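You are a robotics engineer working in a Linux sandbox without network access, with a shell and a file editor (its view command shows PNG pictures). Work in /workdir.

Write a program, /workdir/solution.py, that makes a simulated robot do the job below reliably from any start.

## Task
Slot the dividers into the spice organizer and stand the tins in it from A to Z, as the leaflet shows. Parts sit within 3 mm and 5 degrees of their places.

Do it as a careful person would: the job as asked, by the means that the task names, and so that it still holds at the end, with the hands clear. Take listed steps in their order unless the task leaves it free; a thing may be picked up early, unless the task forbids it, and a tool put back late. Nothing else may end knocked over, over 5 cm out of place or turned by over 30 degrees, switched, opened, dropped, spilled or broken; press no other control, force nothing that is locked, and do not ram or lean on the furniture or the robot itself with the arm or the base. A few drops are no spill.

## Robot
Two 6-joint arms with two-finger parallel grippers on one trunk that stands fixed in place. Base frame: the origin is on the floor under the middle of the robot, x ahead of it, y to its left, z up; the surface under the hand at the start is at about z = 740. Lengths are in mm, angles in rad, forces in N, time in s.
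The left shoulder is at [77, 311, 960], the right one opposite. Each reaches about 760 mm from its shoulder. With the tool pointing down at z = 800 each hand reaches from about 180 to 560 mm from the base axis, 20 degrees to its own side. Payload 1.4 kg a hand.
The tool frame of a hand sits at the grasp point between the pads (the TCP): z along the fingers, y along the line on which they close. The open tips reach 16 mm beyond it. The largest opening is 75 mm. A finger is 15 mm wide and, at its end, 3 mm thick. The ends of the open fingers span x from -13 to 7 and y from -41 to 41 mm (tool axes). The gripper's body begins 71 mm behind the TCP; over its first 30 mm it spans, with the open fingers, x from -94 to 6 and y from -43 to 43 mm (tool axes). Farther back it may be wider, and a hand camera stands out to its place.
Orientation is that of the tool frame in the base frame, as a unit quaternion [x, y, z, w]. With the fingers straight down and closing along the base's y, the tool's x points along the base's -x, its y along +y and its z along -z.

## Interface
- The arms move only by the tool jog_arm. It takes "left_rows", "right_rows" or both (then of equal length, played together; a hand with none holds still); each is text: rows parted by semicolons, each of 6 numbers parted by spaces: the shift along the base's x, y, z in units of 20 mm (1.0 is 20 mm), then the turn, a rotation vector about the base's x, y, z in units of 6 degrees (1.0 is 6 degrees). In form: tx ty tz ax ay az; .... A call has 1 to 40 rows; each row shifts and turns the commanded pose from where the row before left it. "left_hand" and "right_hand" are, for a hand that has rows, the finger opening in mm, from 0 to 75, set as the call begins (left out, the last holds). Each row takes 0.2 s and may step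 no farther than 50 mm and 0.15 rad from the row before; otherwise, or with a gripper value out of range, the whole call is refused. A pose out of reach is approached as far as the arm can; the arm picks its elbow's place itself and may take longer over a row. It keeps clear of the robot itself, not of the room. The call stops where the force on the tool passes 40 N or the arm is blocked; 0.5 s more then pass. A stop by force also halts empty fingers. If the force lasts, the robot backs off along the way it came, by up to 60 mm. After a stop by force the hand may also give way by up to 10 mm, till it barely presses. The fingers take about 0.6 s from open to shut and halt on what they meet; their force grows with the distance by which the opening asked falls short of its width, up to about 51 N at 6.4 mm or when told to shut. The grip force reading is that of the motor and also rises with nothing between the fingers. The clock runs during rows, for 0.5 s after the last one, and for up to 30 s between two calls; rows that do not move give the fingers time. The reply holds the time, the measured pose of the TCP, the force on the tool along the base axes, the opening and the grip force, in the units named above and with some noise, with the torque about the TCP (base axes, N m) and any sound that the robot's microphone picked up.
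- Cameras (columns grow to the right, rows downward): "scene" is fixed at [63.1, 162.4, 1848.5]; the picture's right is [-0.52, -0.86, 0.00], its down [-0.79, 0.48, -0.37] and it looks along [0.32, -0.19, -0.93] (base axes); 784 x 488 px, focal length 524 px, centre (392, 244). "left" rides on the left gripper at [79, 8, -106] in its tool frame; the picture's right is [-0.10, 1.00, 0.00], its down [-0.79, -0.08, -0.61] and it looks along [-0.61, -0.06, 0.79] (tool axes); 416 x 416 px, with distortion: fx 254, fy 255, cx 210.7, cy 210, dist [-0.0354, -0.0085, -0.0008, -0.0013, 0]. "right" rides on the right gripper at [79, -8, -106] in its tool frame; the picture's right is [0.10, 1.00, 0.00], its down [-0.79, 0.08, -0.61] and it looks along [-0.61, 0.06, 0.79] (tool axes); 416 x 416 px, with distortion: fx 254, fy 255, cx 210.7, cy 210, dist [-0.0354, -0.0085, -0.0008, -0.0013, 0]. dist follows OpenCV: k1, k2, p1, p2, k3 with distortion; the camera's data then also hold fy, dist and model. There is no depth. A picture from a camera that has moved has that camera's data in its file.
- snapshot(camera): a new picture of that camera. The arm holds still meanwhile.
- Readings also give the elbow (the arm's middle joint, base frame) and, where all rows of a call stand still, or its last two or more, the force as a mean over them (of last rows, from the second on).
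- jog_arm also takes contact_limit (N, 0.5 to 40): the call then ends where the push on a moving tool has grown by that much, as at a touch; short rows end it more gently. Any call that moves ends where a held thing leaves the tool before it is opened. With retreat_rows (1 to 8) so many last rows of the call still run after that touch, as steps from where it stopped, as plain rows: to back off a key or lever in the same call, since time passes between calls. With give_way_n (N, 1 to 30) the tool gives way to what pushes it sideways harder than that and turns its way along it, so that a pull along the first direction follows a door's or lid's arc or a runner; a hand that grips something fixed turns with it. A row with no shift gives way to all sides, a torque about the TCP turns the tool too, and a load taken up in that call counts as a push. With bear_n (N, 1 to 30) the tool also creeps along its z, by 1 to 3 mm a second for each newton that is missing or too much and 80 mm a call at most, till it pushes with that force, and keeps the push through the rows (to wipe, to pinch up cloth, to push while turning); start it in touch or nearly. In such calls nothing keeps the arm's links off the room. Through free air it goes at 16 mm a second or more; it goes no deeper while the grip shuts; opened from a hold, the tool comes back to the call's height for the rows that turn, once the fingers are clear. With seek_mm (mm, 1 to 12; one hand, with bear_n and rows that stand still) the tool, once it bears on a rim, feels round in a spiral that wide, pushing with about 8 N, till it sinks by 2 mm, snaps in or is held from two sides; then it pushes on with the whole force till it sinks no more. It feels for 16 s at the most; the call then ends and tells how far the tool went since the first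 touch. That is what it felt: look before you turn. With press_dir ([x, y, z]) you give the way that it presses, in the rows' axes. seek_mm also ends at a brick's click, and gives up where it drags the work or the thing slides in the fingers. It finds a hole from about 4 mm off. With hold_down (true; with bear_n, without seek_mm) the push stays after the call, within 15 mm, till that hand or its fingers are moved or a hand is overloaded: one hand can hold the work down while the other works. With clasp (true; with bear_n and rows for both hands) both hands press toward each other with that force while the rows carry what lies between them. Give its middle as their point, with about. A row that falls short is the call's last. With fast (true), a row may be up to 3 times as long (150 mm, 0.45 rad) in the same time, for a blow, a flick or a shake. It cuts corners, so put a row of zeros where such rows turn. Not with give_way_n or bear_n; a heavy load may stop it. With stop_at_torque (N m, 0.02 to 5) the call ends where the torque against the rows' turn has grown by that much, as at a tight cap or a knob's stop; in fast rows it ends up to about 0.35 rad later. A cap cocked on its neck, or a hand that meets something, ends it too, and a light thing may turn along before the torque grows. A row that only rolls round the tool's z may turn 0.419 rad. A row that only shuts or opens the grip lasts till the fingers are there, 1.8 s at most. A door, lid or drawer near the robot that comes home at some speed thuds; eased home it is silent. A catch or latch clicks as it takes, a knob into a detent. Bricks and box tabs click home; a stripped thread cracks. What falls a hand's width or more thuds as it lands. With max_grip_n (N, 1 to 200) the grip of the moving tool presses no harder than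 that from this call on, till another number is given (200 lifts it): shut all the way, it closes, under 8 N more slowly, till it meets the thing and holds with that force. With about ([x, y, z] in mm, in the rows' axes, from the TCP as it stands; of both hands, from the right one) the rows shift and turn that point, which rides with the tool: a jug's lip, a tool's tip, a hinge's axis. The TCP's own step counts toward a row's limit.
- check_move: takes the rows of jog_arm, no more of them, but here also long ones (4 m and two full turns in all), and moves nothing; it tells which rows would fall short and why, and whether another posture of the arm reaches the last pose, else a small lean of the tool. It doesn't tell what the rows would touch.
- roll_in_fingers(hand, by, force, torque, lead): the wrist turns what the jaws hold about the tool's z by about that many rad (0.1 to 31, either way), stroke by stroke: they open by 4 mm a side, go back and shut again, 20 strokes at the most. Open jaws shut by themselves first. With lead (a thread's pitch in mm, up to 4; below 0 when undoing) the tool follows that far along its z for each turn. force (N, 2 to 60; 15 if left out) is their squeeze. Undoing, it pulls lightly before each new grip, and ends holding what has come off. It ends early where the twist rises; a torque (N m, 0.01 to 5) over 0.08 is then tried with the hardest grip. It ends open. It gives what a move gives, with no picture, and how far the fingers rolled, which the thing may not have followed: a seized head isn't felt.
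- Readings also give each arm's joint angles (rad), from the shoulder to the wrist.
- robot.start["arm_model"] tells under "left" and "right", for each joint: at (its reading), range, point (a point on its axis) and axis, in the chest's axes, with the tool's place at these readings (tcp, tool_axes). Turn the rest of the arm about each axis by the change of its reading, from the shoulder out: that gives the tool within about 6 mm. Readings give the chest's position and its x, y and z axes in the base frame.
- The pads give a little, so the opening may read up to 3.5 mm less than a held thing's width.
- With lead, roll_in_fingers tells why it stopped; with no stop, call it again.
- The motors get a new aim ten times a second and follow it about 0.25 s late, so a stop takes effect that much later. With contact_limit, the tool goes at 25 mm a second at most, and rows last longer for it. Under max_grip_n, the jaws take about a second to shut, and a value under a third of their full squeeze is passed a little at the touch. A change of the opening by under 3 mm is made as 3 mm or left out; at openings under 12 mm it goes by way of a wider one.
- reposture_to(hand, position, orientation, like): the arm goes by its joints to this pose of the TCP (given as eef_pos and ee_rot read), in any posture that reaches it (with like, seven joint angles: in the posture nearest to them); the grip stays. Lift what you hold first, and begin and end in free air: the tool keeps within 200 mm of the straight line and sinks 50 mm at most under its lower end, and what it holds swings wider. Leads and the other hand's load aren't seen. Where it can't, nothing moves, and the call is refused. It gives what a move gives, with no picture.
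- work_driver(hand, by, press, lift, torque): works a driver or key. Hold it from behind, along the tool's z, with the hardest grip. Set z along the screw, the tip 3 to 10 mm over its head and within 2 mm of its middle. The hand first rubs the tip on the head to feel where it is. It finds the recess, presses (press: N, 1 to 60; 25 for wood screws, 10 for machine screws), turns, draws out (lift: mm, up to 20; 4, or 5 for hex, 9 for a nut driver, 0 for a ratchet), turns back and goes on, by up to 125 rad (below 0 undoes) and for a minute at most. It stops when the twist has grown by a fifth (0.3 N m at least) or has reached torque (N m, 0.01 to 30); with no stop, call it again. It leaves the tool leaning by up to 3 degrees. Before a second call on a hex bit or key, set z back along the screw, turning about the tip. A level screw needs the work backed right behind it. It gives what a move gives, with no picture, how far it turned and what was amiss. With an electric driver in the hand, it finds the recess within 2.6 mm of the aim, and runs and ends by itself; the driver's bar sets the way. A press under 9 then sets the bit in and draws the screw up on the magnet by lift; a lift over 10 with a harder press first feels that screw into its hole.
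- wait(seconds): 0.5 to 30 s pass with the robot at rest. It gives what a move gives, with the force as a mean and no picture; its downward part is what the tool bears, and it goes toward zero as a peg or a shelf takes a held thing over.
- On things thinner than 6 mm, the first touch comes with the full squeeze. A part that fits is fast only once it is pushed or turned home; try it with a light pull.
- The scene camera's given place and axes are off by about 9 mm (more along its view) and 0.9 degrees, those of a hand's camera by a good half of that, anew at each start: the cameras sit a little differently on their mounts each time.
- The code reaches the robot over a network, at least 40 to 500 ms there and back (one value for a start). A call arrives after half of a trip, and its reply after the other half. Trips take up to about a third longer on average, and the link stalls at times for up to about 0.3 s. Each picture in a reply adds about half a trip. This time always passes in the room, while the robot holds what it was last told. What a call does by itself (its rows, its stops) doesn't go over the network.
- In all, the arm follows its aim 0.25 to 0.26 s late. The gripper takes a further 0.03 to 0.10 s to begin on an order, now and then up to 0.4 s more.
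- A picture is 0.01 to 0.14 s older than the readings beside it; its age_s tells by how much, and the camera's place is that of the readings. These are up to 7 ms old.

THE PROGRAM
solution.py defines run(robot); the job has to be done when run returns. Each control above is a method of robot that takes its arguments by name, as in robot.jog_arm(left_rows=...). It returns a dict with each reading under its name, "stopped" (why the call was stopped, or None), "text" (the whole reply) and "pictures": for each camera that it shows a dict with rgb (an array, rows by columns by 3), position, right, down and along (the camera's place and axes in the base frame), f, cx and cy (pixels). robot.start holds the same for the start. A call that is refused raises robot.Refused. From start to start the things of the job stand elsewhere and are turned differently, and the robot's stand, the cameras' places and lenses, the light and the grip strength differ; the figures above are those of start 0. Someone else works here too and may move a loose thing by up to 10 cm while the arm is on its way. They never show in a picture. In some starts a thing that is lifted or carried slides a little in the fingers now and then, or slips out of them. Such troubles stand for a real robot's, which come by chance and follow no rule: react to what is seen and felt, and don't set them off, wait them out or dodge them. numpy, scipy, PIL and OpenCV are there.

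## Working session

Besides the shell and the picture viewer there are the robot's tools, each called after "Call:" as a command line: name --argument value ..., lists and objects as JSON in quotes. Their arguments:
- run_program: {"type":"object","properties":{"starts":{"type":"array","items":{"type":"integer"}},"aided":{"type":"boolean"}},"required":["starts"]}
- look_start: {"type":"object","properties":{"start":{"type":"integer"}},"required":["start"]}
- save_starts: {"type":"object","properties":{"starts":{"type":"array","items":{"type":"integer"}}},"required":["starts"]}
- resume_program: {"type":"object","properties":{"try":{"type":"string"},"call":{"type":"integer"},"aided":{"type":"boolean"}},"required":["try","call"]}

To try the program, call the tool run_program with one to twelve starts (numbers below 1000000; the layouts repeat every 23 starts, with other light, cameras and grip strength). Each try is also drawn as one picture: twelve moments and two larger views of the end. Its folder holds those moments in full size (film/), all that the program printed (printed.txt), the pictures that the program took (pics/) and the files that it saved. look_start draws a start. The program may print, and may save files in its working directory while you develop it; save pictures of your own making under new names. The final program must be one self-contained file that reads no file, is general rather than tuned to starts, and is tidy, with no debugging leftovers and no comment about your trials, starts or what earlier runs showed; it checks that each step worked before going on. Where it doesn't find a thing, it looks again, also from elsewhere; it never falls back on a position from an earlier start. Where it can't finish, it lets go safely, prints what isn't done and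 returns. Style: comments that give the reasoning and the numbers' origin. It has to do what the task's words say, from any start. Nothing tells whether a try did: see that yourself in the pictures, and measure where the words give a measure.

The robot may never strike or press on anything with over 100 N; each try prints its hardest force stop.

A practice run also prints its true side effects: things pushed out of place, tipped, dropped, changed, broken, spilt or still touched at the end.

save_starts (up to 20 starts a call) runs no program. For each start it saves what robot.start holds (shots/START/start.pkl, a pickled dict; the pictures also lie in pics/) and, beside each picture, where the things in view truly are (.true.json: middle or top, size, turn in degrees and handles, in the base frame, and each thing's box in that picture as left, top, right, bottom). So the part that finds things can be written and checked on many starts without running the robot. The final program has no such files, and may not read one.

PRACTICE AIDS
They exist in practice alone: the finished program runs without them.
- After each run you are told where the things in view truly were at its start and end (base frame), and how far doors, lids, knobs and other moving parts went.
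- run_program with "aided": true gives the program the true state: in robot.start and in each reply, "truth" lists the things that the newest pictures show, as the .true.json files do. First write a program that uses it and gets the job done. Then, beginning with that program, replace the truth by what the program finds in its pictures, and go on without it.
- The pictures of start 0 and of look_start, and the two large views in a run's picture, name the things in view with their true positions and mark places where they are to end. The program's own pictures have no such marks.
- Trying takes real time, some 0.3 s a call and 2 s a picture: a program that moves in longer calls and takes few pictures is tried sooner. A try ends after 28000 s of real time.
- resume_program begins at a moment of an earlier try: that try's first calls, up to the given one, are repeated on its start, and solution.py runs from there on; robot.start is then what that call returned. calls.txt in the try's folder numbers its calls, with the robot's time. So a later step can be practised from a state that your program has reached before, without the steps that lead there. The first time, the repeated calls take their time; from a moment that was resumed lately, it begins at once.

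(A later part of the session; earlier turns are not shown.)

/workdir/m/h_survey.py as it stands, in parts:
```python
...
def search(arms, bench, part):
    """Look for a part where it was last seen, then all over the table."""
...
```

```bash
cd /workdir && cat m/c_vision.py
```

```text
# ---------------------------------------------------------------- pictures and edge fitting

def nominal_mount(hand):
    """The camera's pose in the tool frame, as the task gives it."""
    s = SIDE[hand]
    axes = [[-0.0971 * s, -0.787, -0.6092], [0.9953, -0.077 * s, -0.0592 * s], [0, -0.6121, 0.7908]]
    return frame(Rotation.from_matrix(axes).as_matrix(), [79.4, 7.75 * s, -106.3])


# Corners of a finger in the tool frame, y counted outward from its pad, measured in the hand's own
# pictures: the pad's tip, the outer edge that faces the camera, and the pad's far edge.
FINGER_TIP = np.array([[3.7, 0.2, 16.1], [-6.2, 0.0, 15.4]])
FINGER_OUTER = np.array([[5.5, 2.2, 16.0], [5.1, 7.5, -11.2], [5.7, 22.9, -49.4], [12.0, 18.8, -59.9]])
FINGER_INNER = np.array([[-6.2, 0.0, 15.4], [-21.9, 0.1, -3.0], [-40.4, 1.5, -23.1], [-55.5, 2.5, -40.2]])
FINGER_ROOT = np.array([[6.0, 0.0, -71.0], [6.0, 24.0, -71.0], [-80.0, 0.0, -71.0], [-70.0, 24.0, -71.0]])
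FINGER_CORNERS = np.vstack([FINGER_TIP, FINGER_OUTER, FINGER_INNER, FINGER_ROOT])


def on_finger(points, opening, side):
    return (points + [0, opening / 2, 0]) * [1, side, 1]


def corners_of(low, high):
    return np.array(list(product(*zip(low, high))), float)


class Picture:
    """A picture of a hand's camera, with the joint readings and the opening it was taken at."""

    def __init__(self, arm, data, opening):
        self.arm, self.opening = arm, opening
        self.raw = cv2.GaussianBlur(np.asarray(data["rgb"], np.float32), (0, 0), 0.5)
        self.focal = np.array([data["f"], data.get("fy", data["f"])])
        self.centre = np.array([data["cx"], data["cy"]]) - 0.3      # fits best with pixels counted from 0
        self.lens = data.get("dist", [0.0] * 5)
        axes = Rotation.from_matrix(np.transpose([data["right"], data["down"], data["along"]])).as_matrix()
        self.joints = joints_for(arm.hand, frame(axes, data["position"]) @ inverse(nominal_mount(arm.hand)))
        self.develop()

    def develop(self):
        """Work out all that depends on the arm's calibration."""
        self.rgb = self.raw * self.arm.white.astype(np.float32)
        self.tool = self.arm.tool_at(self.joints)
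        self.camera = self.tool @ self.arm.mount
        self.covered = np.zeros(self.raw.shape[:2], np.uint8)
        self.cover_hand(self.tool, self.opening)
        return self

    def cover_part(self, shape, place):
        self.cover(place, corners_of((*-shape.half, 0), (*shape.half, shape.height)))

    def cover_hand(self, tool, opening, sides=(1, -1)):
        for side in sides:
            self.cover(tool, on_finger(FINGER_CORNERS, opening, side))
        self.cover(tool, corners_of((-94, -47, -90), (9, 47, -63)))

    def cover(self, place, corners):
        """Leave out the pixels behind a convex solid with these corners in its own frame."""
        pixels = self.project(apply(inverse(self.camera) @ place, corners))
        hull = cv2.convexHull(np.round(pixels).astype(np.int32))
        cv2.fillConvexPoly(self.covered, hull, 1)
        cv2.polylines(self.covered, [hull], True, 1, 6)

    def project(self, points):
        """Pixels of points in the camera's frame."""
        depth = np.maximum(points[..., 2], 1.0)
        x, y = points[..., 0] / depth, points[..., 1] / depth
        k1, k2, p1, p2, k3 = self.lens
        r = np.minimum(x * x + y * y, 2.0)       # beyond the picture's corner the polynomial folds back
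        gain = 1 + r * (k1 + r * (k2 + r * k3))
        bent = np.stack([x * gain + 2 * p1 * x * y + p2 * (r + 2 * x * x),
                         y * gain + p1 * (r + 2 * y * y) + 2 * p2 * x * y], -1)
        return bent * self.focal + self.centre

    def pixels_of(self, points):
        """Pixels of points in the world; those behind the camera land far outside."""
        local = apply(inverse(self.camera), points)
        return np.where(local[..., 2:] > 20, self.project(local), -1000.0)

    def on_level(self, pixels, z):
        """The points at this height that the pixels show; very far ones for pixels that look past that level."""
        rays = np.concatenate([(pixels - self.centre) / self.focal, np.ones_like(pixels[..., :1])], -1)
        for _ in range(3):
            rays[..., :2] += (pixels - self.project(100 * rays)) / self.focal
        rays = rays @ self.camera[:3, :3].T
        return self.camera[:3, 3] + rays * (z - self.camera[2, 3]) / np.minimum(rays[..., 2:], -0.01)

    def sample(self, pixels, image=None, outside=None):
        """Interpolated values at an array of pixels with two leading axes."""
        border = cv2.BORDER_REPLICATE if outside is None else cv2.BORDER_CONSTANT
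        return cv2.remap(self.rgb if image is None else image, pixels.astype(np.float32), None, cv2.INTER_LINEAR,
                         borderMode=border, borderValue=outside or 0)

    def shows(self, pixels, border=3):
        """Which pixels lie in the picture and beside the gripper."""
        height, width = self.covered.shape
        column, row = np.moveaxis(np.clip(pixels, -1, width + height).astype(int), -1, 0)
        inside = (column >= border) & (row >= border) & (column < width - border) & (row < height - border)
        return inside & (self.covered[row * inside, column * inside] == 0)


def hidden_by(blocks, eye, points):
    """Which points lie behind one of the axis-aligned blocks, each given as (low corner, high corner)."""
    if len(blocks) == 0:
        return np.zeros(len(points), bool)
    blocks, sight = np.asarray(blocks, float), (eye - points + 1e-9)[:, None]
    low = (blocks[:, 0] + 0.05 - points[:, None]) / sight
    high = (blocks[:, 1] - 0.05 - points[:, None]) / sight
    enter, leave = np.minimum(low, high).max(2), np.maximum(low, high).min(2)
    return ((leave > np.maximum(enter, 0)) & (enter < 1)).any(1)


def along_lines(lines, step, margin=1.2):
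    """Edge samples (point, direction, way to the thing's own side) on lines (start, end, that way)."""
    samples = []
    for start, end, inward in lines:
        span = np.subtract(end, start, dtype=float)
        length = np.linalg.norm(span)
        for at in np.linspace(margin, length - margin, max(2, int((length - 2 * margin) / step) + 1)):
            samples.append([start + span * at / length, span / length, inward])
    return np.array(samples, float)


def steps_in(profiles):
    """The change over two pixels, along profiles that are sampled every half pixel."""
    return profiles[:, 4:] - profiles[:, :-4]


def brightness_of(profiles):
    return profiles.mean((1, 2))[:, None] + 15


@dataclass
class Fit:
    pose: np.ndarray             # of the thing, in the camera's frame
    information: np.ndarray      # of a twist in the thing's frame, for edge errors of one pixel
    support: float               # how many edge samples were found where the pose has them
    share: float                 # the same as a share of those that should be seen


def scan_edges(picture, where, shape, reach):
    """For the shape's visible edges: the edge strength across each, and how a twist moves each in the picture."""
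    edges = shape.edges(inverse(where)[:3, 3])
    points = apply(where, edges[:, 0])
    pixels = picture.project(points)
    along, inward = (picture.project(apply(where, edges[:, 0] + 0.5 * edges[:, k])) - pixels for k in (1, 2))
    length = np.linalg.norm(along, axis=1)
    keep = picture.shows(pixels) & (points[:, 2] > 20) & (length > 0.08)
    offsets = np.arange(-reach - 1, reach + 1.01, 0.5)
    if not keep.any():
        return offsets[2:-2], np.zeros((0, len(offsets) - 4)), np.zeros((0, 6))
    points, pixels, along = points[keep], pixels[keep], along[keep] / length[keep, None]
    normals = along[:, ::-1] * [-1, 1]
    normals *= np.sign((inward[keep] * normals).sum(1))[:, None]
    lines = pixels[:, None] + offsets[:, None] * normals[:, None]
    profiles = sum(picture.sample(lines + k * along[:, None]) for k in (-1, 0, 1)) / 3
    strength = shape.strength(profiles) * picture.shows(lines[:, 2:-2], border=1)
    slope = normals * picture.focal / points[:, 2:]
    slope = np.c_[slope, -(slope * points[:, :2]).sum(1) / points[:, 2]] @ where[:3, :3]
    return offsets[2:-2], strength, np.c_[slope, np.cross(edges[keep, 0], slope)]


def search_edges(picture, where, shape, spread, reach=26, tries=1200):
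    """The random twist from the spread that lays the shape best on edges, by narrowing draws."""
    offsets, strength, motion = scan_edges(picture, where, shape, reach)
    random = np.random.default_rng(0)
    draws = random.normal(size=(tries, spread.shape[1]))
    for blur in (4, 3, 2, 1.5, 1):
        smooth = gaussian_filter1d(np.minimum(strength, 1.5), 2 * blur, axis=1, mode="constant") * blur
        at = np.clip(np.rint(2 * (draws @ (motion @ spread).T + reach)).astype(int), 0, len(offsets) - 1)
        score = smooth[np.arange(len(smooth)), at].sum(1) - 0.3 * (draws ** 2).sum(1)
        best = draws[np.argsort(-score)[:40]]
        scatter = random.normal(size=(tries, 40)) @ (best - best.mean(0)) / np.sqrt(80)
        draws = np.vstack([best, best[random.integers(0, 40, tries)] + scatter])
    return best[0]


def fit_edges(picture, guess, shape, spread, search=False, reaches=(6, 4, 3, 2, 2)):
    """Lay a shape on the picture's edges. The columns of spread are the twists of one standard deviation."""
    state = search_edges(picture, guess, shape, spread) if search else np.zeros(spread.shape[1])
    for reach in reaches:
        offsets, strength, motion = scan_edges(picture, guess @ from_twist(spread @ state), shape, reach)
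        before, middle, after = strength[:, :-2], strength[:, 1:-1], strength[:, 2:]
        peaks = middle * ((middle > before) & (middle >= after))
        pick = np.arange(len(peaks)), (peaks * np.exp(-(offsets[1:-1] / reach) ** 2)).argmax(1)
        curve = np.minimum(before[pick] - 2 * middle[pick] + after[pick], -1e-6)
        found = offsets[1:-1][pick[1]] + np.clip(0.25 * (before[pick] - after[pick]) / curve, -0.5, 0.5)
        trust, slopes, step = np.minimum(peaks[pick], 1) ** 2, motion @ spread, np.zeros_like(state)
        for k in range(8):
            weights = trust / (1 + ((found - slopes @ step) / max(0.5 * reach * 0.75 ** k, 0.6)) ** 2) ** 2
            step = np.linalg.solve(slopes.T @ (slopes * weights[:, None]) + np.eye(len(state)),
                                   slopes.T @ (weights * found) - state)
        state = state + step
    return Fit(guess @ from_twist(spread @ state), motion.T @ (motion * weights[:, None]), weights.sum(),
               weights.sum() / max(len(weights), 1))


def spread_of(shift, turn_degrees):
    return np.diag(np.r_[np.broadcast_to(shift, 3), np.broadcast_to(turn_degrees, 3) * DEG])


def colour_ratios(rgb):
    """log(red / green) and log(green / blue): they tell a colour whatever its shading."""
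    logs = np.log(np.asarray(rgb, np.float32) + 6)
    return logs[..., :2] - logs[..., 1:]


# ---------------------------------------------------------------- the shapes that are fitted

class FingerShape:
    """The outline of both fingers in the tool frame."""

    def __init__(self, opening):
        lines = []
        for side in (1, -1):
            for outline, inward in ((FINGER_OUTER[:3], (0, -side, 0)), (FINGER_INNER, (0, side, 0)),
                                    (FINGER_TIP, (0, 0, -1))):
                corners = on_finger(outline, opening, side)
                lines += [(a, b, inward) for a, b in zip(corners, corners[1:])]
        self.samples = along_lines(lines, 2.8)

    def edges(self, eye):
        return self.samples

    @staticmethod
    def strength(profiles):
        return np.maximum(-steps_in(profiles.mean(2)), 0) / brightness_of(profiles) / 0.2


class BoxShape:
    """The organizer's rim, grooves and foot; contents are blocks that may hide them."""

    def __init__(self, contents=()):
        self.blocks, lines = [((*-BOX_HALF, BOX_FEET), (*BOX_HALF, BOX_FLOOR)), *contents], []
        for (low, high), axis in product(contents, (0, 1)):
            if high[axis] - low[axis] < 3 * DIVIDER_HALF:        # a divider: its upper edges count too
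                inward = np.eye(3)[axis]
                start, across = np.r_[low[:2], high[2]], inward * (high - low)
                lines += [(start, high - across, inward), (start + across, high, -inward)]
        for axis, side in product((0, 1), (1, -1)):
            def at(along, out, z):
                return np.array([along, side * out, z] if axis else [side * out, along, z])

            def block(a, b):
                return np.minimum(a, b), np.maximum(a, b)

            outer, end = BOX_HALF[axis], BOX_HALF[1 - axis]
            back, inner = outer - BOX_WALL, outer - BOX_WALL - GROOVE_DEPTH
            self.blocks.append(block(at(-end, back, BOX_FEET), at(end, outer, BOX_RIM)))
            lines += [(at(-end, outer, BOX_RIM), at(end, outer, BOX_RIM), at(0, -1, 0)),
                      (at(-end, outer, BOX_FEET), at(end, outer, BOX_FEET), (0, 0, 1))]
            grooves = GROOVES if axis else np.zeros(1)
            corner = end - BOX_WALL - GROOVE_DEPTH
            for a, b in zip([-corner, *grooves + GROOVE_HALF], [*grooves - GROOVE_HALF, corner]):
                self.blocks.append(block(at(a, inner, BOX_FEET), at(b, back + 1, BOX_RIM)))
                lines.append((at(a, inner, BOX_RIM), at(b, inner, BOX_RIM), at(0, 1, 0)))
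            for groove, way in product(grooves, (1, -1)):
                lip = at(groove + way * GROOVE_HALF, inner, BOX_RIM)
                lines += [(lip, lip + at(0, GROOVE_DEPTH, 0), at(way, 0, 0)), (lip, lip - [0, 0, 36], at(way, 0, 0))]
        for x, y in product((1, -1), (1, -1)):
            lines.append(((*BOX_HALF * [x, y], BOX_FEET), (*BOX_HALF * [x, y], BOX_RIM), (-x, -y, 0)))
        self.samples = along_lines(lines, 4.0)

    def edges(self, eye):
        return self.samples[~hidden_by(self.blocks, eye, self.samples[:, 0])]

    @staticmethod
    def strength(profiles):
        """Wood is redder than what lies around it, and its lit faces more so than its shaded ones."""
        return np.maximum(steps_in(profiles[..., 0] - 0.75 * profiles[..., 2]), 0) / brightness_of(profiles) / 0.2


class DividerShape:
    """A divider's upper face and its outline: short ones are notched from above, the long one from below."""
    height, rounding = DIVIDER_HEIGHT, 0.0

    def __init__(self, long):
        half = LONG_HALF if long else SHORT_HALF
        self.half = np.array([half, DIVIDER_HALF])
        notches = GROOVES if long else np.zeros(1)
        pieces = list(zip([-half, *notches + NOTCH_HALF], [*notches - NOTCH_HALF, half]))
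        middle, top, t = DIVIDER_HEIGHT / 2, DIVIDER_HEIGHT, DIVIDER_HALF
        spans = [(a, b, 0, middle) if long else (a, b, middle, top) for a, b in pieces]
        spans.append((-half, half, middle, top) if long else (-half, half, 0, middle))
        self.blocks = [((a, -t, low), (b, t, high)) for a, b, low, high in spans]
        self.core = np.array([(x, 0, z) for a, b in pieces for x in np.arange(a + 5, b - 4, 5) for z in (15, 25, 35)])
        upper, upper_ends, outline = [], [], []
        for (a, b), s in product([(-half, half)] if long else pieces, (1, -1)):
            upper += [((a, s * t, top), (b, s * t, top), (0, -s, 0))]
            upper_ends += [((b if s > 0 else a, -t, top), (b if s > 0 else a, t, top), (-s, 0, 0))]
        for (a, b), s in product(pieces if long else [(-half, half)], (1, -1)):
            outline += [((a, s * t, 0), (b, s * t, 0), (0, -s, 1))]
        for e, s in product((1, -1), (1, -1)):
            outline += [((e * half, s * t, 0), (e * half, s * t, top), (-e, -s, 0))]
            outline += [((x + e * NOTCH_HALF, s * t, 0 if long else middle),
                         (x + e * NOTCH_HALF, s * t, middle if long else top), (e, -s, 0)) for x in notches]
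        lower_ends = [((e * half, -t, 0), (e * half, t, 0), (-e, 0, 1)) for e in (1, -1)]
        # Seen end on, only the short edges tell the place along its length, so they are sampled closely.
        self.upper = np.vstack([along_lines(upper, 3.0), along_lines(upper_ends, 0.4)])
        self.outline = np.vstack([along_lines(outline, 3.0), along_lines(lower_ends, 0.4)])

    def edges(self, eye):
        # An edge is part of the outline where just one of its two faces is turned to the eye.
        facing = ((eye - self.outline[:, 0]) * self.outline[:, 2] < 0).sum(1)
        samples = np.vstack([self.upper, self.outline[facing == 1]])
        return samples[~hidden_by(self.blocks, eye, samples[:, 0])]

    @staticmethod
    def strength(profiles):
        """The dividers' wood has more red for its green than the tray, the fingers or the organizer.
        Between its own faces, and before other dividers, only the brightness changes."""
        redder = np.maximum(steps_in(profiles[..., 0] - 1.3 * profiles[..., 1]), 0) / 0.12
        return (redder + np.abs(steps_in(profiles.mean(2))) / 0.4) / brightness_of(profiles)

    @staticmethod
    def likeness(rgb):
        """Red wood: the first colour ratio is 0.36 and the second 0.43; the organizer has 0.24 and 0.44 or more."""
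        first, second = np.moveaxis(colour_ratios(rgb), -1, 0)
        return np.clip((first - 0.4 * second - 0.08) / 0.06, 0, 1) * np.clip((second - 0.6 * first) / 0.08, 0, 1)


def ring(radius, z, angles):
    return np.stack(np.broadcast_arrays(radius * np.cos(angles), radius * np.sin(angles), z), -1)


class TinShape:
    """A tin's outline, and the rim of the end that faces the eye. Both rims are bevelled."""
    half, height, rounding = np.full(2, TIN_RADIUS), TIN_HEIGHT, TIN_RADIUS
    RADIUS, BEVEL = TIN_RADIUS - 0.35, 1.7       # as the edges appear in close pictures
    ROUND = np.arange(0, 360, 10) * DEG

    def edges(self, eye):
        toward, grazing = np.arctan2(eye[1], eye[0]), np.arccos(min(1, self.RADIUS / np.hypot(*eye[:2])))
        samples, near = [], np.abs(wrapped(self.ROUND - toward)) < grazing
        for z, up in ((TIN_HEIGHT, 1), (0.0, -1)):
            angles = self.ROUND if (eye[2] - z) * up > 0 else self.ROUND[near]
            outward, along = ring(1, 0, angles), ring(1, 0, angles + np.pi / 2)
            core = ring(self.RADIUS - self.BEVEL, z - up * self.BEVEL, angles)
            # On the outline the bevel is seen edge-on; elsewhere its middle makes the edge.
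            slant, normals = (outward + [0, 0, up]) / np.sqrt(2), np.cross(along, eye - core)
            normals /= np.linalg.norm(normals, axis=1, keepdims=True)
            fit = (normals * slant).sum(1, keepdims=True)
            normals = np.where(np.abs(fit) > np.sqrt(0.5), normals * np.sign(fit), slant)
            samples.append(np.stack([core + self.BEVEL * normals, along, -outward], 1))
        for angle in (toward - grazing, toward + grazing) if grazing else ():
            samples.append([[ring(self.RADIUS, z, angle), (0, 0, 1), ring(-1, 0, angle)] for z in np.arange(4, 68, 4.0)])
        return np.vstack(samples)

    @staticmethod
    def strength(profiles):
        """Tins come in all colours, so any change counts."""
        return np.linalg.norm(steps_in(profiles), axis=2) / brightness_of(profiles) / 0.25


class NearTinShape(TinShape):
    """From near by the seam under the lid and the label's edges show too, and would otherwise be taken for rims."""
    RINGS = ((52.7, 17), (41.7, 9), (15.6, 9))       # the height and the number of samples of each

    def edges(self, eye):
        samples = [super().edges(eye)]
        for z, count in self.RINGS:
            angles = np.arctan2(eye[1], eye[0]) + np.linspace(-60, 60, count) * DEG
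            samples.append(np.stack([ring(TIN_RADIUS, z, angles), ring(1, 0, angles + np.pi / 2), ring(0, 1, angles)], 1))
        return np.vstack(samples)

    @staticmethod
    def strength(profiles):
        """Highest on a step, and on the middle of a thin line."""
        lines = np.linalg.norm(2 * profiles[:, 2:-2] - profiles[:, 4:] - profiles[:, :-4], axis=2)
        return np.hypot(TinShape.strength(profiles), 1.3 * lines / brightness_of(profiles) / 0.25)


class LeafletShape:
    """An A3 sheet that leans back on a stand. Its frame lies at the middle of its lower edge, x into the stand."""
    HALF, HEIGHT, LEAN = 210.0, 297.0, turn("y", 30 * DEG)
    strength = staticmethod(TinShape.strength)

    def edges(self, eye):
        left, up = np.array([0, self.HALF, 0]), self.HEIGHT * self.LEAN[:3, 2]
        return along_lines([(-left, left, up), (left, left + up, -left), (-left, up - left, left)], 8.0)


@dataclass
class Partly:
    """What is left to see of a shape behind blocks. The pose is that of the shape in the blocks' frame."""
    shape: object
    blocks: list
    pose: np.ndarray

    def edges(self, eye):
        samples = self.shape.edges(eye)
        return samples[~hidden_by(self.blocks, apply(self.pose, eye), apply(self.pose, samples[:, 0]))]

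    def strength(self, profiles):
        return self.shape.strength(profiles)
```

```bash
cd /workdir && cat m/e_find.py m/e_misc.py m/e_tins.py
```

```text
# ---------------------------------------------------------------- finding things

EMPTY_BOX, TIN_SHAPE, DISTANT_TIN, LEAFLET_SHAPE = BoxShape(), NearTinShape(), TinShape(), LeafletShape()
SHORT_SHAPE, LONG_SHAPE = DividerShape(long=False), DividerShape(long=True)
MAP_X, MAP_Y = (165.0, 900.0), (-850.0, 560.0)      # the part of the table that is searched


def on_table(points):
    x, y = points[..., 0], points[..., 1]
    return (x > MAP_X[0]) & (x < MAP_X[1]) & (y > MAP_Y[0]) & (y < MAP_Y[1])


def table_grid(step, z):
    x, y = np.meshgrid(np.arange(*MAP_X, step), np.arange(*MAP_Y, step), indexing="ij")
    return np.stack([x, y, np.full(x.shape, z)], -1)


def locate(picture, guess, shape, spread, search=True):
    """The pose near the guess at which the shape lies on the picture's edges, and the fit."""
    fit = fit_edges(picture, inverse(picture.camera) @ guess, shape, spread, search)
    if not isinstance(getattr(shape, 'shape', shape), TinShape): say('   fit', type(shape).__name__, getattr(picture, 'index', ''), round(fit.share, 2), round(fit.support), tw(inverse(guess) @ picture.camera @ fit.pose))
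    return picture.camera @ fit.pose, fit


def locate_tin(picture, guess, spread, shape=TIN_SHAPE, slides=(0,)):
    """The same for a near tin. Its rings are easily taken for each other, so the search starts several times."""
    toward = np.arctan2(*apply(inverse(guess), picture.camera[:3, 3])[1::-1])
    found = [locate(picture, guess @ pose(*ring(nearer, -slide, toward)), shape, spread)
             for nearer, slide in product((0, -4, 4), slides)]
    return max(found, key=lambda outcome: outcome[1].support)


def refined(pictures, guess, shape, spread):
    """The upright pose near the guess on which the three pictures that show it best agree, and how well it fits."""
    def shown(picture):
        eye = apply(inverse(guess), picture.camera[:3, 3])
        return picture.shows(picture.pixels_of(apply(guess, shape.edges(eye)[:, 0]))).sum() / np.linalg.norm(eye)

    found = [locate(picture, guess, shape, spread) for picture in sorted(pictures, key=shown)[-3:]]
    twist = np.median([to_twist(inverse(guess) @ place) for place, _ in found], 0)
    return levelled(guess @ from_twist(twist)), np.median([fit.share for _, fit in found])


def apart(a, b):
    """The distance between two poses, seen from above."""
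    return np.linalg.norm(a[..., :2, 3] - b[..., :2, 3], axis=-1)


def within(place, half, points):
    """Which points lie over the rectangle with these half sides round the pose."""
    return (np.abs(apply(inverse(place), points)[..., :2]) < half).all(-1)


def colours_at(picture, points):
    pixels = picture.pixels_of(np.reshape(points, (1, -1, 3)))
    return picture.sample(pixels)[picture.shows(pixels)]


def likeness(rgb, ratios, widths):
    """1 for the colour with these ratios, falling to 0 for others."""
    return np.exp(-0.5 * (((colour_ratios(rgb) - ratios) / widths) ** 2).sum(-1))


BOX_WOOD = (0.24, 0.62)      # its colour ratios


def guess_box(picture):
    """The place where the organizer's outline best fits yellow wood in this picture, and its score."""
    step = 6.0
    grid = table_grid(step, TABLE_Z + 0.7 * BOX_RIM)
    pixels = picture.pixels_of(grid)
    wood = np.minimum(2 * likeness(picture.sample(pixels), BOX_WOOD, (0.11, 0.2)), 1)
    votes = ((wood - 0.4) * picture.shows(pixels)).astype(np.float32)
    around = np.stack(np.meshgrid(*[np.arange(-40, 41) * step] * 2, indexing="ij"), -1)
    best = (0.0, None)
    for heading in np.arange(0, 180, 4) * DEG:
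        outside = (np.abs(around @ turn("z", heading)[:2, :2]) - BOX_HALF).max(-1)
        outline = (outside < 4) - 0.7 * ((outside > 10) & (outside < 34))
        score = cv2.filter2D(votes, -1, outline.astype(np.float32), borderType=cv2.BORDER_CONSTANT)
        at = np.unravel_index(score.argmax(), score.shape)
        if score[at] > best[0]:
            best = (score[at], pose(*grid[at][:2], TABLE_Z) @ turn("z", heading))
    return best


def carved(pictures, maps, grid):
    """High where the maps of all pictures that show a point of the grid are high there."""
    total, count = np.zeros(grid.shape[:2], np.float32), np.zeros(grid.shape[:2], np.float32)
    for picture, image in zip(pictures, maps):
        pixels = picture.pixels_of(grid)
        weight = picture.shows(pixels) * (300 / np.linalg.norm(grid - picture.camera[:3, 3], axis=-1)) ** 4
        total += weight * np.log(picture.sample(pixels, image) + 0.1)
        count += weight
    return (np.exp(total / (count + 1e-6)) - 0.1).clip(0) * (count > 0.05)


BAR_STEP = 2.5


def bar_scores(image, half_length, half_width, flank):
    """For each point of a map the best match with a bar that has empty flanks, and that bar's heading."""
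    step = BAR_STEP
    size = int((half_length + 2 * flank) / step) + 1
    around = np.stack(np.meshgrid(*[np.arange(-size, size + 1) * step] * 2, indexing="ij"), -1)
    best, headings = np.zeros(image.shape, np.float32), np.zeros(image.shape)
    for heading in np.arange(0, np.pi, min(5 / half_length, 0.06)):
        along, across = np.moveaxis(np.abs(around @ turn("z", heading)[:2, :2]), -1, 0)
        core = np.clip(half_width + step / 2 - across, 0, step) * (along < half_length)
        ends = (across < half_width + step / 2) & (along > half_length + 2) & (along < half_length + 2 * flank)
        sides = (np.abs(across - half_width - flank) < flank / 2) & (along < half_length)
        left = around @ turn("z", heading)[:2, 1] > 0
        bars = [core / core.sum() - 2 * sides * half / sides.sum() - 0.3 * ends / ends.sum() for half in (left, ~left)]
        score = np.minimum(*[cv2.filter2D(image, -1, np.float32(bar), borderType=cv2.BORDER_CONSTANT) for bar in bars])
        headings[score > best] = heading
        best = np.maximum(best, score)
    return best, headings


def red_wood_map(pictures):
    """A grid on the table, and a map of it that is high only where there is red wood at every height of a divider."""
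    maps = [DividerShape.likeness(picture.rgb).astype(np.float32) for picture in pictures]
    layers = [carved(pictures, maps, table_grid(BAR_STEP, TABLE_Z + TRAY_FLOOR + z)) for z in (14, 26, 38)]
    return table_grid(BAR_STEP, TABLE_Z + TRAY_FLOOR), np.sqrt(np.prod(layers, 0))


def find_dividers(pictures, grid, wood, shape, most):
    """Poses of standing dividers of this shape, each with a vote from 0 to 1."""
    score, headings = bar_scores(wood, shape.half[0], DIVIDER_HALF, 10.0)
    found = []
    for _ in range(most + 6):
        at = np.unravel_index(score.argmax(), score.shape)
        if len(found) == most or score[at] < 0.15:
            break
        guess = pose(*grid[at]) @ turn("z", headings[at])
        place, share = refined(pictures, guess, shape, spread_of((4, 2, 1), (0.1, 0.1, 1.5)))
        # A short one may be a piece of the long one, unless both its ends are in view with no wood beyond them.
        ends = [place @ pose(side * (shape.half[0] + 20), 0, DIVIDER_HEIGHT) for side in (1, -1)]
        shown = all(any(picture.shows(picture.pixels_of(end[:3, 3])) for picture in pictures) for end in ends)
        beyond = max(wood[within(end, (10, 3), grid)].mean() if on_table(end[:3, 3]) else 0 for end in ends)
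        whole = shown and beyond < 0.5 * score[at]
        say('  bar', round(score[at], 2), round(share, 2), whole, round(beyond, 2), place[:3, 3], round(heading_of(place) / DEG))
        if whole and share > 0.3 and score[at] * share > 0.12:
            found.append((place, score[at]))
        score[within(guess, shape.half + [15, 14], grid)] = 0
    return found


def detail_of(picture):
    """From 0 where the picture is plain to 1 on edges and print."""
    grey = cv2.GaussianBlur(np.log(picture.rgb.mean(2) + 15), (0, 0), 0.7)
    detail = np.abs(grey - cv2.GaussianBlur(grey, (0, 0), 1.5))
    grain = np.median(detail[picture.covered == 0])
    return np.clip(detail / max(0.02, 6 * grain) - 0.3, 0, 1)


def find_leaflet(pictures):
    """The pose at which the sheet covers most print and leaves least outside, by narrowing random draws."""
    prints = [cv2.GaussianBlur(detail_of(picture), (0, 0), 2.5) - 0.2 for picture in pictures]
    half, heights = LeafletShape.HALF, np.linspace(20, LeafletShape.HEIGHT - 45, 7)
    across = np.linspace(12 - half, half - 12, 12)
    sheet, beside = list(product([0], across, heights)), list(product([0], (half + 25, -half - 25), heights))
    points = np.vstack([apply(LeafletShape.LEAN, sheet + beside), [(-35, y, 0) for y in across]])
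    signs = np.where(np.arange(len(points)) < len(sheet), 1, -1)
    random = np.random.default_rng(0)
    draws = random.uniform((450, -500, -0.7), (1000, 400, 0.7), (2000, 3))
    for _ in range(6):
        spots, score = apply(pose(*draws.T[:2], TABLE_Z) @ turn("z", draws[:, 2]), points), 0
        for picture, printed in zip(pictures, prints):
            pixels = picture.pixels_of(spots)
            score += (picture.sample(pixels, printed) * picture.shows(pixels)) @ signs
        best = draws[np.argsort(-score)[:25]]
        draws = np.vstack([best, best[random.integers(0, 25, 400)] + random.normal(size=(400, 3)) * best.std(0) / 2])
    guess = pose(*best[0, :2], TABLE_Z) @ turn("z", best[0, 2])
    return refined(pictures, guess, LEAFLET_SHAPE, spread_of((12, 12, 0.1), (0.1, 0.1, 3)))[0]


def plate_side(pictures, box):
    """The organizer's pose, turned round if need be so that its name plate is on the -y wall.

    The plate is black and 88 x 23 mm. Of the two long walls only one may be in view: then the plate
    is on that one, or else on the other.
    """
    vote = 0.0
    for picture, side in product(pictures, (-1, 1)):
        eye = apply(inverse(box), picture.camera[:3, 3]) - [0, side * BOX_HALF[1], BOX_RIM / 2]
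        plate, wall = (colours_at(picture, apply(box, list(product(xs, [side * BOX_HALF[1]], (21, 27, 33)))))
                       for xs in (np.arange(-40, 41, 5), np.r_[-100:-54:5, 55:101:5]))
        if side * eye[1] > 0.25 * np.linalg.norm(eye) and len(plate) > 40 and len(wall) > 25:
            # Wood has much more red than blue, and the plate has none.
            warmth = [np.percentile(colour_ratios(colours).sum(1), 70) for colours in (plate, wall)]
            vote += side * np.clip(1 - 2 * warmth[0] / max(warmth[1], 0.3), -1, 1) * side * eye[1] / np.linalg.norm(eye) ** 3
    say('plate', vote * 1e5)
    return box @ turn("z", np.pi) if vote > 0 else box


BARE_STEP = 5.0


def plain_table(pictures):
    """The points of a grid on which the table or a tray is bare, and how far each is from anything else."""
    # Beyond the table's edge lies a wooden floor.
    maps = [np.float32((cv2.dilate(detail_of(picture), np.ones((3, 3))) < 0.5) & (colour_ratios(picture.rgb)[..., 0] < 0.15))
            for picture in pictures]
    grid = table_grid(BARE_STEP, TABLE_Z + TRAY_FLOOR / 2)
    bare = np.pad(cv2.medianBlur(np.uint8(carved(pictures, maps, grid) > 0.4), 3), 1)
    return grid, BARE_STEP * cv2.distanceTransform(bare, cv2.DIST_L2, 5)[1:-1, 1:-1]


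def edge_maps(picture, directions=8):
    """For each direction across an edge, a map of how clearly there is such an edge, from 0 to 1."""
    smooth = cv2.GaussianBlur(picture.rgb, (0, 0), 0.8)
    scale = 8 * (cv2.blur(smooth.mean(2), (7, 7)) + 15)[..., None]
    across, down = (cv2.Sobel(smooth, -1, *order) / scale for order in ((1, 0), (0, 1)))
    slopes = np.array([np.linalg.norm(np.cos(a) * across + np.sin(a) * down, axis=2)
                       for a in np.arange(directions) * np.pi / directions], np.float32)
    clear = np.clip((slopes - np.roll(slopes, directions // 2, 0) - 0.008) / 0.05, 0, 1)
    return np.array([cv2.GaussianBlur(layer, (0, 0), 0.8) for layer in clear])


def edge_support(picture, maps, points, tangents):
    """How well each row of points, on outlines that run along the tangents, lies on the picture's edges."""
    pixels = picture.pixels_of(points)
    along = picture.pixels_of(points + tangents) - pixels
    layer = np.rint(np.arctan2(along[..., 0], -along[..., 1]) * len(maps) / np.pi).astype(int) % len(maps)
    shown = picture.shows(pixels)
    column, row = np.moveaxis(np.rint(pixels).astype(int), -1, 0) * shown
    return (maps[layer, row, column] * shown).sum(1) / (shown.sum(1) + 5)


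def scan_level(picture, z, step):
    """The points at this height that a grid of pixels shows, and which of them are worth a search."""
    height, width = picture.covered.shape
    grid = np.stack(np.meshgrid(np.arange(0.0, width, step), np.arange(0.0, height, step)), -1)
    points = picture.on_level(grid, z)
    return points, picture.shows(grid) & on_table(points) & (np.linalg.norm(points - picture.camera[:3, 3], axis=-1) < 600)


def peaks_of(scores, most):
    peaks = np.argwhere((scores == maximum_filter(scores, 7)) & (scores > 0.15))
    return [tuple(at) for at in peaks[np.argsort(-scores[tuple(peaks.T)])[:most]]]


def standing_candidates(picture):
    """The places on the table at which the outline of a standing tin lies best on the picture's edges."""
    points, wanted = scan_level(picture, TABLE_Z + TRAY_FLOOR / 2 + TIN_HEIGHT, 2)
    lids, scores = points[wanted][:, None], np.zeros(wanted.shape, np.float32)
    toward = np.arctan2(*np.moveaxis(picture.camera[:2, 3] - lids[..., :2], -1, 0)[::-1])
    # The lid's rim, both sides, and the near half of the foot, with angles counted from the way to the eye.
    angles = toward + np.r_[np.arange(0, 360, 24), [-87] * 3, [87] * 3, -60, -20, 20, 60] * DEG
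    depths = np.r_[np.zeros(15), 15, 35, 55, 15, 35, 55, np.full(4, TIN_HEIGHT)]
    upright = (depths > 0) & (depths < TIN_HEIGHT)
    scores[wanted] = edge_support(picture, edge_maps(picture), lids + ring(TinShape.RADIUS, -depths, angles),
                                  ring(1.0 - upright, upright, angles + np.pi / 2))
    return [pose(*points[at] - [0, 0, TIN_HEIGHT]) for at in peaks_of(scores, 22)]


# The pose of a tin that lies with its lid towards +x, from the point under its middle.
TIN_MIDDLE = np.array([0, 0, TIN_HEIGHT / 2])
LYING = pose(z=TIN_RADIUS) @ turn("y", np.pi / 2) @ pose(*-TIN_MIDDLE)
OTHER_END_UP = pose(z=TIN_HEIGHT) @ turn("x", np.pi)


def lying_candidates(picture, level):
    """The same for a tin that lies on this level. Either end may be its lid."""
    points, wanted = scan_level(picture, level + TIN_RADIUS, 3)
    headings, maps = np.arange(0, 180, 7.5) * DEG, edge_maps(picture)
    middles, scores = points[wanted][:, None], np.zeros((len(headings), *wanted.shape), np.float32)
    # Both sides, and the near half of each end's rim.
    angles = np.r_[[-88] * 4, [88] * 4, -50, -17, 17, 50, -50, -17, 17, 50][:, None] * DEG
    lengths = np.r_[-27, -9, 9, 27, -27, -9, 9, 27, [-34.5] * 4, [34.5] * 4][:, None]
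    for score, axis in zip(scores, ring(1, 0, headings)):
        across = np.cross(axis, picture.camera[:3, 3] - middles)
        across /= np.linalg.norm(across, axis=-1, keepdims=True)
        outward = np.cos(angles) * np.cross(across, axis) + np.sin(angles) * across
        score[wanted] = edge_support(picture, maps, middles + lengths * axis + TinShape.RADIUS * outward,
                                     np.where(np.abs(lengths) < 30, axis, np.cross(outward, axis)))
    return [pose(*points[at][:2], level) @ turn("z", headings[scores[(slice(None), *at)].argmax()]) @ LYING
            for at in peaks_of(scores.max(0), 12)]


# The tins from A to Z, as the leaflet lists them. For each: its two colour ratios, then the logarithms
# of how much lighter the print is than the lid, and the lid's lightest part than the tin's side.
SPICES = {"anise": (-0.35, -0.44, 0.6, 1.0), "basil": (-0.42, 0.48, 0.76, 1.2), "chili": (0.88, 0.06, 0.73, 1.1),
          "dill": (-0.7, -0.02, 0.63, 0.9), "fennel": (0.01, -0.01, -0.75, 0.4), "ginger": (0.15, 1.05, -0.85, 0.4),
          "mace": (0.4, -0.18, -0.9, 0.4), "nutmeg": (0.32, 0.23, 1.0, 1.3), "oregano": (-0.02, -0.05, 0.47, 0.85),
          "pepper": (-0.01, -0.03, 1.3, 1.55), "sumac": (0.33, -0.6, 0.68, 1.1), "turmeric": (0.55, 0.65, -0.55, 0.45)}
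LID = np.array([(x, y, TIN_HEIGHT) for x, y in product(np.arange(-16, 17, 1.6), repeat=2) if np.hypot(x, y) < 16])


def hue_misfit(ratios):
    """For each spice, how ill these colour ratios fit it. Glare and blur weaken a colour but keep its hue."""
    known = np.array(list(SPICES.values()))[:, :2]
    strong = np.linalg.norm(known, axis=1)
    fade = np.clip(known @ ratios / strong ** 2, 0.65, 1.2)
    return (np.linalg.norm(ratios - fade[:, None] * known, axis=1) / (0.06 + 0.1 * strong)) ** 2


def read_tin(picture, place):
    """For each spice, how well a tin that stands at this place matches it, from 0 to 1."""
    known = np.array(list(SPICES.values()))
    lid = colours_at(picture, apply(place, LID))
    count = len(lid)
    if count < 0.6 * len(LID):
        return np.zeros(len(SPICES))
    # Most of a lid is plain. Sorted by brightness, the plain part lies at one end and the print at the other.
    lid = lid[np.argsort(lid.mean(1))]
    lightest = lid[-count // 16:].mean() + 6
    if lid[count // 20].mean() + lid[-count // 20].mean() < 2 * lid[count // 2].mean():
        lid = lid[::-1]
    plain = lid[count // 10:count * 4 // 10].mean(0)
    contrast = np.log((lid[-count // 16:].mean() + 6) / (plain.mean() + 6))
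    misfit = hue_misfit(colour_ratios(plain)) + (np.log(np.maximum(contrast / known[:, 2], 0.1)) / 0.4) ** 2
    # Above its label the side is plain too; light from the room makes it a little warmer than the lid.
    eye = apply(inverse(place), picture.camera[:3, 3]) - [0, 0, TIN_HEIGHT]
    band = ring(TIN_RADIUS, np.array([48, 57, 60, 63, 66])[:, None], np.arctan2(eye[1], eye[0]) + np.linspace(-1, 1, 11))
    side = colours_at(picture, apply(place, band))
    if len(side) > 15 and np.hypot(*eye[:2]) > TIN_RADIUS + 0.25 * eye[2]:
        side = np.median(side, 0)
        misfit += hue_misfit(colour_ratios(side) - [0.03, 0.06])
        misfit += ((np.log(lightest / (side.mean() + 6)) - known[:, 3]) / 0.22) ** 2
    else:
        misfit *= 1.5
    return (1 + misfit / 10) ** -3


@dataclass
class Sighting:
    pose: np.ndarray
    weight: float                # grows with how large the tin is in the pictures
    votes: np.ndarray            # for each spice


def clearness(fit):
    """From 0 to 1, how surely a fit has found a tin."""
    return np.clip((fit.share - 0.18) / 0.25, 0, 1) * min(1, fit.support / 25)


def lying_spread(place, doubt):
    """The spread of a lying tin's pose: it may be shifted, and turned about the upright through its middle."""
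    return adjoint(inverse(place) @ pose(*apply(place, TIN_MIDDLE))) @ spread_of((doubt, doubt, 2.5), (0.2, 0.2, 1.3 * doubt))


def sight_lying(picture, guess, search=False):
    """A lying tin near the guess. It is told by the colour of its side near both ends, where the label is not."""
    place, fit = locate(picture, guess, DISTANT_TIN, lying_spread(guess, 4), search)
    toward = np.arctan2(*apply(inverse(place), picture.camera[:3, 3])[1::-1])
    side = colours_at(picture, apply(place, ring(TIN_RADIUS, np.c_[[4, 8, 12, 58, 62, 66]], toward + np.linspace(-1, 1, 11))))
    misfit = np.percentile([hue_misfit(ratios - [0.02, 0.03]) for ratios in colour_ratios(side)], 70, 0) if len(side) else np.inf
    return Sighting(place, 1.0, clearness(fit) * (1 + misfit / 10) ** -3 * np.ones(len(SPICES)))


def seam_at(picture, place):
    """How clearly a thin line runs round the tin where its lid would end: 0.1 or more if it does, else below 0.05."""
    toward = np.arctan2(*apply(inverse(place), picture.camera[:3, 3])[1::-1])
    heights = NearTinShape.RINGS[0][0] + np.arange(-4.5, 4.6, 0.5)[:, None]
    colours = picture.sample(picture.pixels_of(apply(place, ring(TIN_RADIUS, heights, toward + np.linspace(-0.9, 0.9, 19)))))
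    below, above = colours[4:-4] - colours[:-8], colours[4:-4] - colours[8:]
    thin = np.linalg.norm((below * above > 0) * np.minimum(np.abs(below), np.abs(above)), axis=2)
    return np.percentile((thin / (colours[4:-4].mean(2) + 15)).max(0), 30)


def sight_tins(picture, leaflet):
    """All that looks like a standing tin in one picture, except the tins that are printed on the leaflet."""
    found, to_sheet = [], inverse(leaflet @ LeafletShape.LEAN)
    sheet = (0, -LeafletShape.HALF, 0), (1, LeafletShape.HALF, LeafletShape.HEIGHT)
    for guess in standing_candidates(picture):
        if hidden_by([sheet], apply(to_sheet, picture.camera[:3, 3]), apply(to_sheet @ guess, [(0, 0, 10)]))[0]:
            continue
        seen = inverse(picture.camera) @ guess
        if np.linalg.norm(seen[:3, 3]) < 280:
            # From near by its size tells how far away it is, should the arm be higher or lower than it thinks.
            ray = apply(guess, (0, 0, TIN_HEIGHT)) - picture.camera[:3, 3]
            spread = np.c_[spread_of((2.5, 2.5, 1), 0.2), np.r_[3 * ray / min(ray[2], -20), 0, 0, 0]]
            fit = fit_edges(picture, seen, TIN_SHAPE, spread, search=True, reaches=(3, 2, 2))
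        else:
            fit = fit_edges(picture, seen, DISTANT_TIN, spread_of((3, 3, 1.5), 0.2), reaches=(4, 2, 2))
        place = pose(*(picture.camera @ fit.pose)[:3, 3])
        found.append(Sighting(place, (400 / np.linalg.norm(fit.pose[:3, 3])) ** 3, clearness(fit) * read_tin(picture, place)))
    return found


def merged(pictures, sightings):
    """Join the sightings (a list for each picture) of one place; a picture that shows it without a tin counts against."""
    left = sorted(((s, k) for k, found in enumerate(sightings) for s in found), key=lambda e: -e[0].votes.max())
    joined = []
    while left and left[0][0].votes.max() > 0.03:
        first = left[0][0].pose[:3, 3]
        group = {k: s for s, k in left[::-1] if np.linalg.norm(s.pose[:3, 3] - first) < 18}.values()
        left = [(s, k) for s, k in left if np.linalg.norm(s.pose[:3, 3] - first) > 1.6 * TIN_RADIUS]
        middle = np.average([s.pose[:3, 3] for s in group], 0, [s.weight * s.votes.max() + 1e-9 for s in group])
        lid = (middle + ring(TIN_RADIUS, TIN_HEIGHT, TinShape.ROUND))
        chances = sum((400 / np.linalg.norm(middle - p.camera[:3, 3])) ** 3 for p in pictures if p.shows(p.pixels_of(lid)).all())
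        weight = sum(s.weight for s in group)
        joined.append(Sighting(pose(*middle), weight, sum(s.weight * s.votes for s in group) / (max(chances, weight) + 0.3)))
    return joined
```

```bash
cd /workdir && grep -h "  held" runs/0*/log.txt | python -c "
import sys,re,numpy as np
for l in sys.stdin:
    m=re.search(r'\[(.*)\]',l)
    if m:
        v=np.array(m[1].split(),float)
        if len(v)==6 and (abs(v[2])>4 or abs(v[0])>5 or abs(v[4])>6): print(l.strip())
"; grep -H "fit Partly" runs/03*/log.txt | python -c "
import sys,re,numpy as np
n=0
for l in sys.stdin:
    m=re.search(r'\[(.*)\]',l);n+=1
    v=np.array(m[1].split(),float)
    if (abs(v[2])>3.5 or abs(v[0])>4.5 or abs(v[4])>3.5): print(l.strip())
print(n)"; grep -H "!! at call" runs/*/log.txt | cut -c1-250; cat ed.py; cat t40.py
```

```text
runs/031_start0/log.txt:   fit Partly 33 0.65 30 [-0.26 -0.38 -4.12 -0.07  0.77  0.  ]
runs/031_start0/log.txt:   fit Partly 45 0.52 36 [ 5.28  1.46  0.04  0.    0.02 -0.  ]
runs/031_start0/log.txt:   fit Partly 50 0.51 35 [ 5.53  2.32  0.04  0.    0.02 -0.  ]
runs/031_start0/log.txt:   fit Partly 63 0.65 33 [ 1.81 -0.03  4.    0.2  -1.23 -0.  ]
runs/032_start7/log.txt:   fit Partly 93 0.45 177 [-3.78  0.06 -4.34  0.    1.24  0.01]
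960
runs/030_start0/log.txt:!! at call 420 z [ 243.42 -172.78  966.36] the short divider slipped out of the fingers | stopped in row 9 (right hand): the held thing left the tool; the commanded pose is now the measured one | ['heard: thud, thud']
runs/031_start0/log.txt:!! at call 422 z [ 405.29 -278.54  884.55] the anise tin slipped out of the fingers | stopped in row 6 (right hand): the held thing left the tool; the commanded pose is now the measured one | []
runs/032_start0/log.txt:!! at call 357 z [ 568.24 -409.74  815.23] the right arm cannot reach | None | []
runs/032_start0/log.txt:!! at call 358 z [ 568.24 -409.74  815.23] the right arm cannot reach | None | []
def sub(f,a,b,n=1):
    f='/workdir/'+f;s=open(f).read(); assert a in s,(f,a); open(f,'w').write(s.replace(a,b,n))
from dv import *
from t27 import arms_for,put
from multiprocessing import Pool
def one(i):
    A,P,T=calibrated(i);P=P['left']+P['right'];t0=time.time();SAID.clear()
    class R:
        start={h+'_ee_rot':[0,1,0,0] for h in SIDE}|{h+'_eef_pos':[260,460*SIDE[h],970] for h in SIDE}|{h+'_gripper_width':75 for h in SIDE}
    arms,bench=set_up(R);bench.move_box(tpose(T[0]))
    bench.leaflet,bench.bare=find_leaflet(P),plain_table(P)
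    notice_tins(bench,P);notice_dividers(bench,P);t1=time.time()-t0
    miss=[]
    sh=[t for t in T if 'short' in t['name']]
    for p in bench.parts:
        c=[t for t in T if t['name']==p.name]
        if c and (p.lost or min(apart(p.pose,tpose(t)) for t in c)>8): miss.append(p.name[:5]+('?' if p.lost else '!%d'%min(apart(p.pose,tpose(t)) for t in c)))
    for p in bench.parts:
        c=[t for t in T if t['name']==p.name]
        if 'short' in p.name: c=sh[bench.parts.index(p):]
        if c: p.pose,p.lost=tpose(c[0]),False
    out=[];t0=time.time()
    for part,(_,home) in zip(bench.parts,steps_of(bench)):
        s=''
        for k in range(3):
            try: m=plan(arms,bench,part,home)
            except Trouble as e: s+='NONE';break
            s+=f"{m.arm.hand[0]}{np.arccos(-m.grip[2,2])/DEG:.0f}/{m.cost:.0f}";part.pose=m.goal
            if m.final: break
            s+='>'
        part.home=home;bench.move_box(bench.box);out.append(s)
    g,d=bench.bare;m=cv2.cvtColor(np.clip((d>0)*90+(d>30)*160,0,255).astype(np.uint8),cv2.COLOR_GRAY2BGR)[::-1,::-1].copy()
    return f'{i%23} {t1:.0f}s {time.time()-t0:.0f}s {miss} '+' '.join(out),m
if __name__=='__main__':
    R=Pool(2).map(one,range(23,46));print('\n'.join(r[0] for r in R));grid([r[1] for r in R],5)Traceback (most recent call last):
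  File "<string>", line 6, in <module>
    v=np.array(m[1].split(),float)
ValueError: could not convert string to float: '-0.02]'
```

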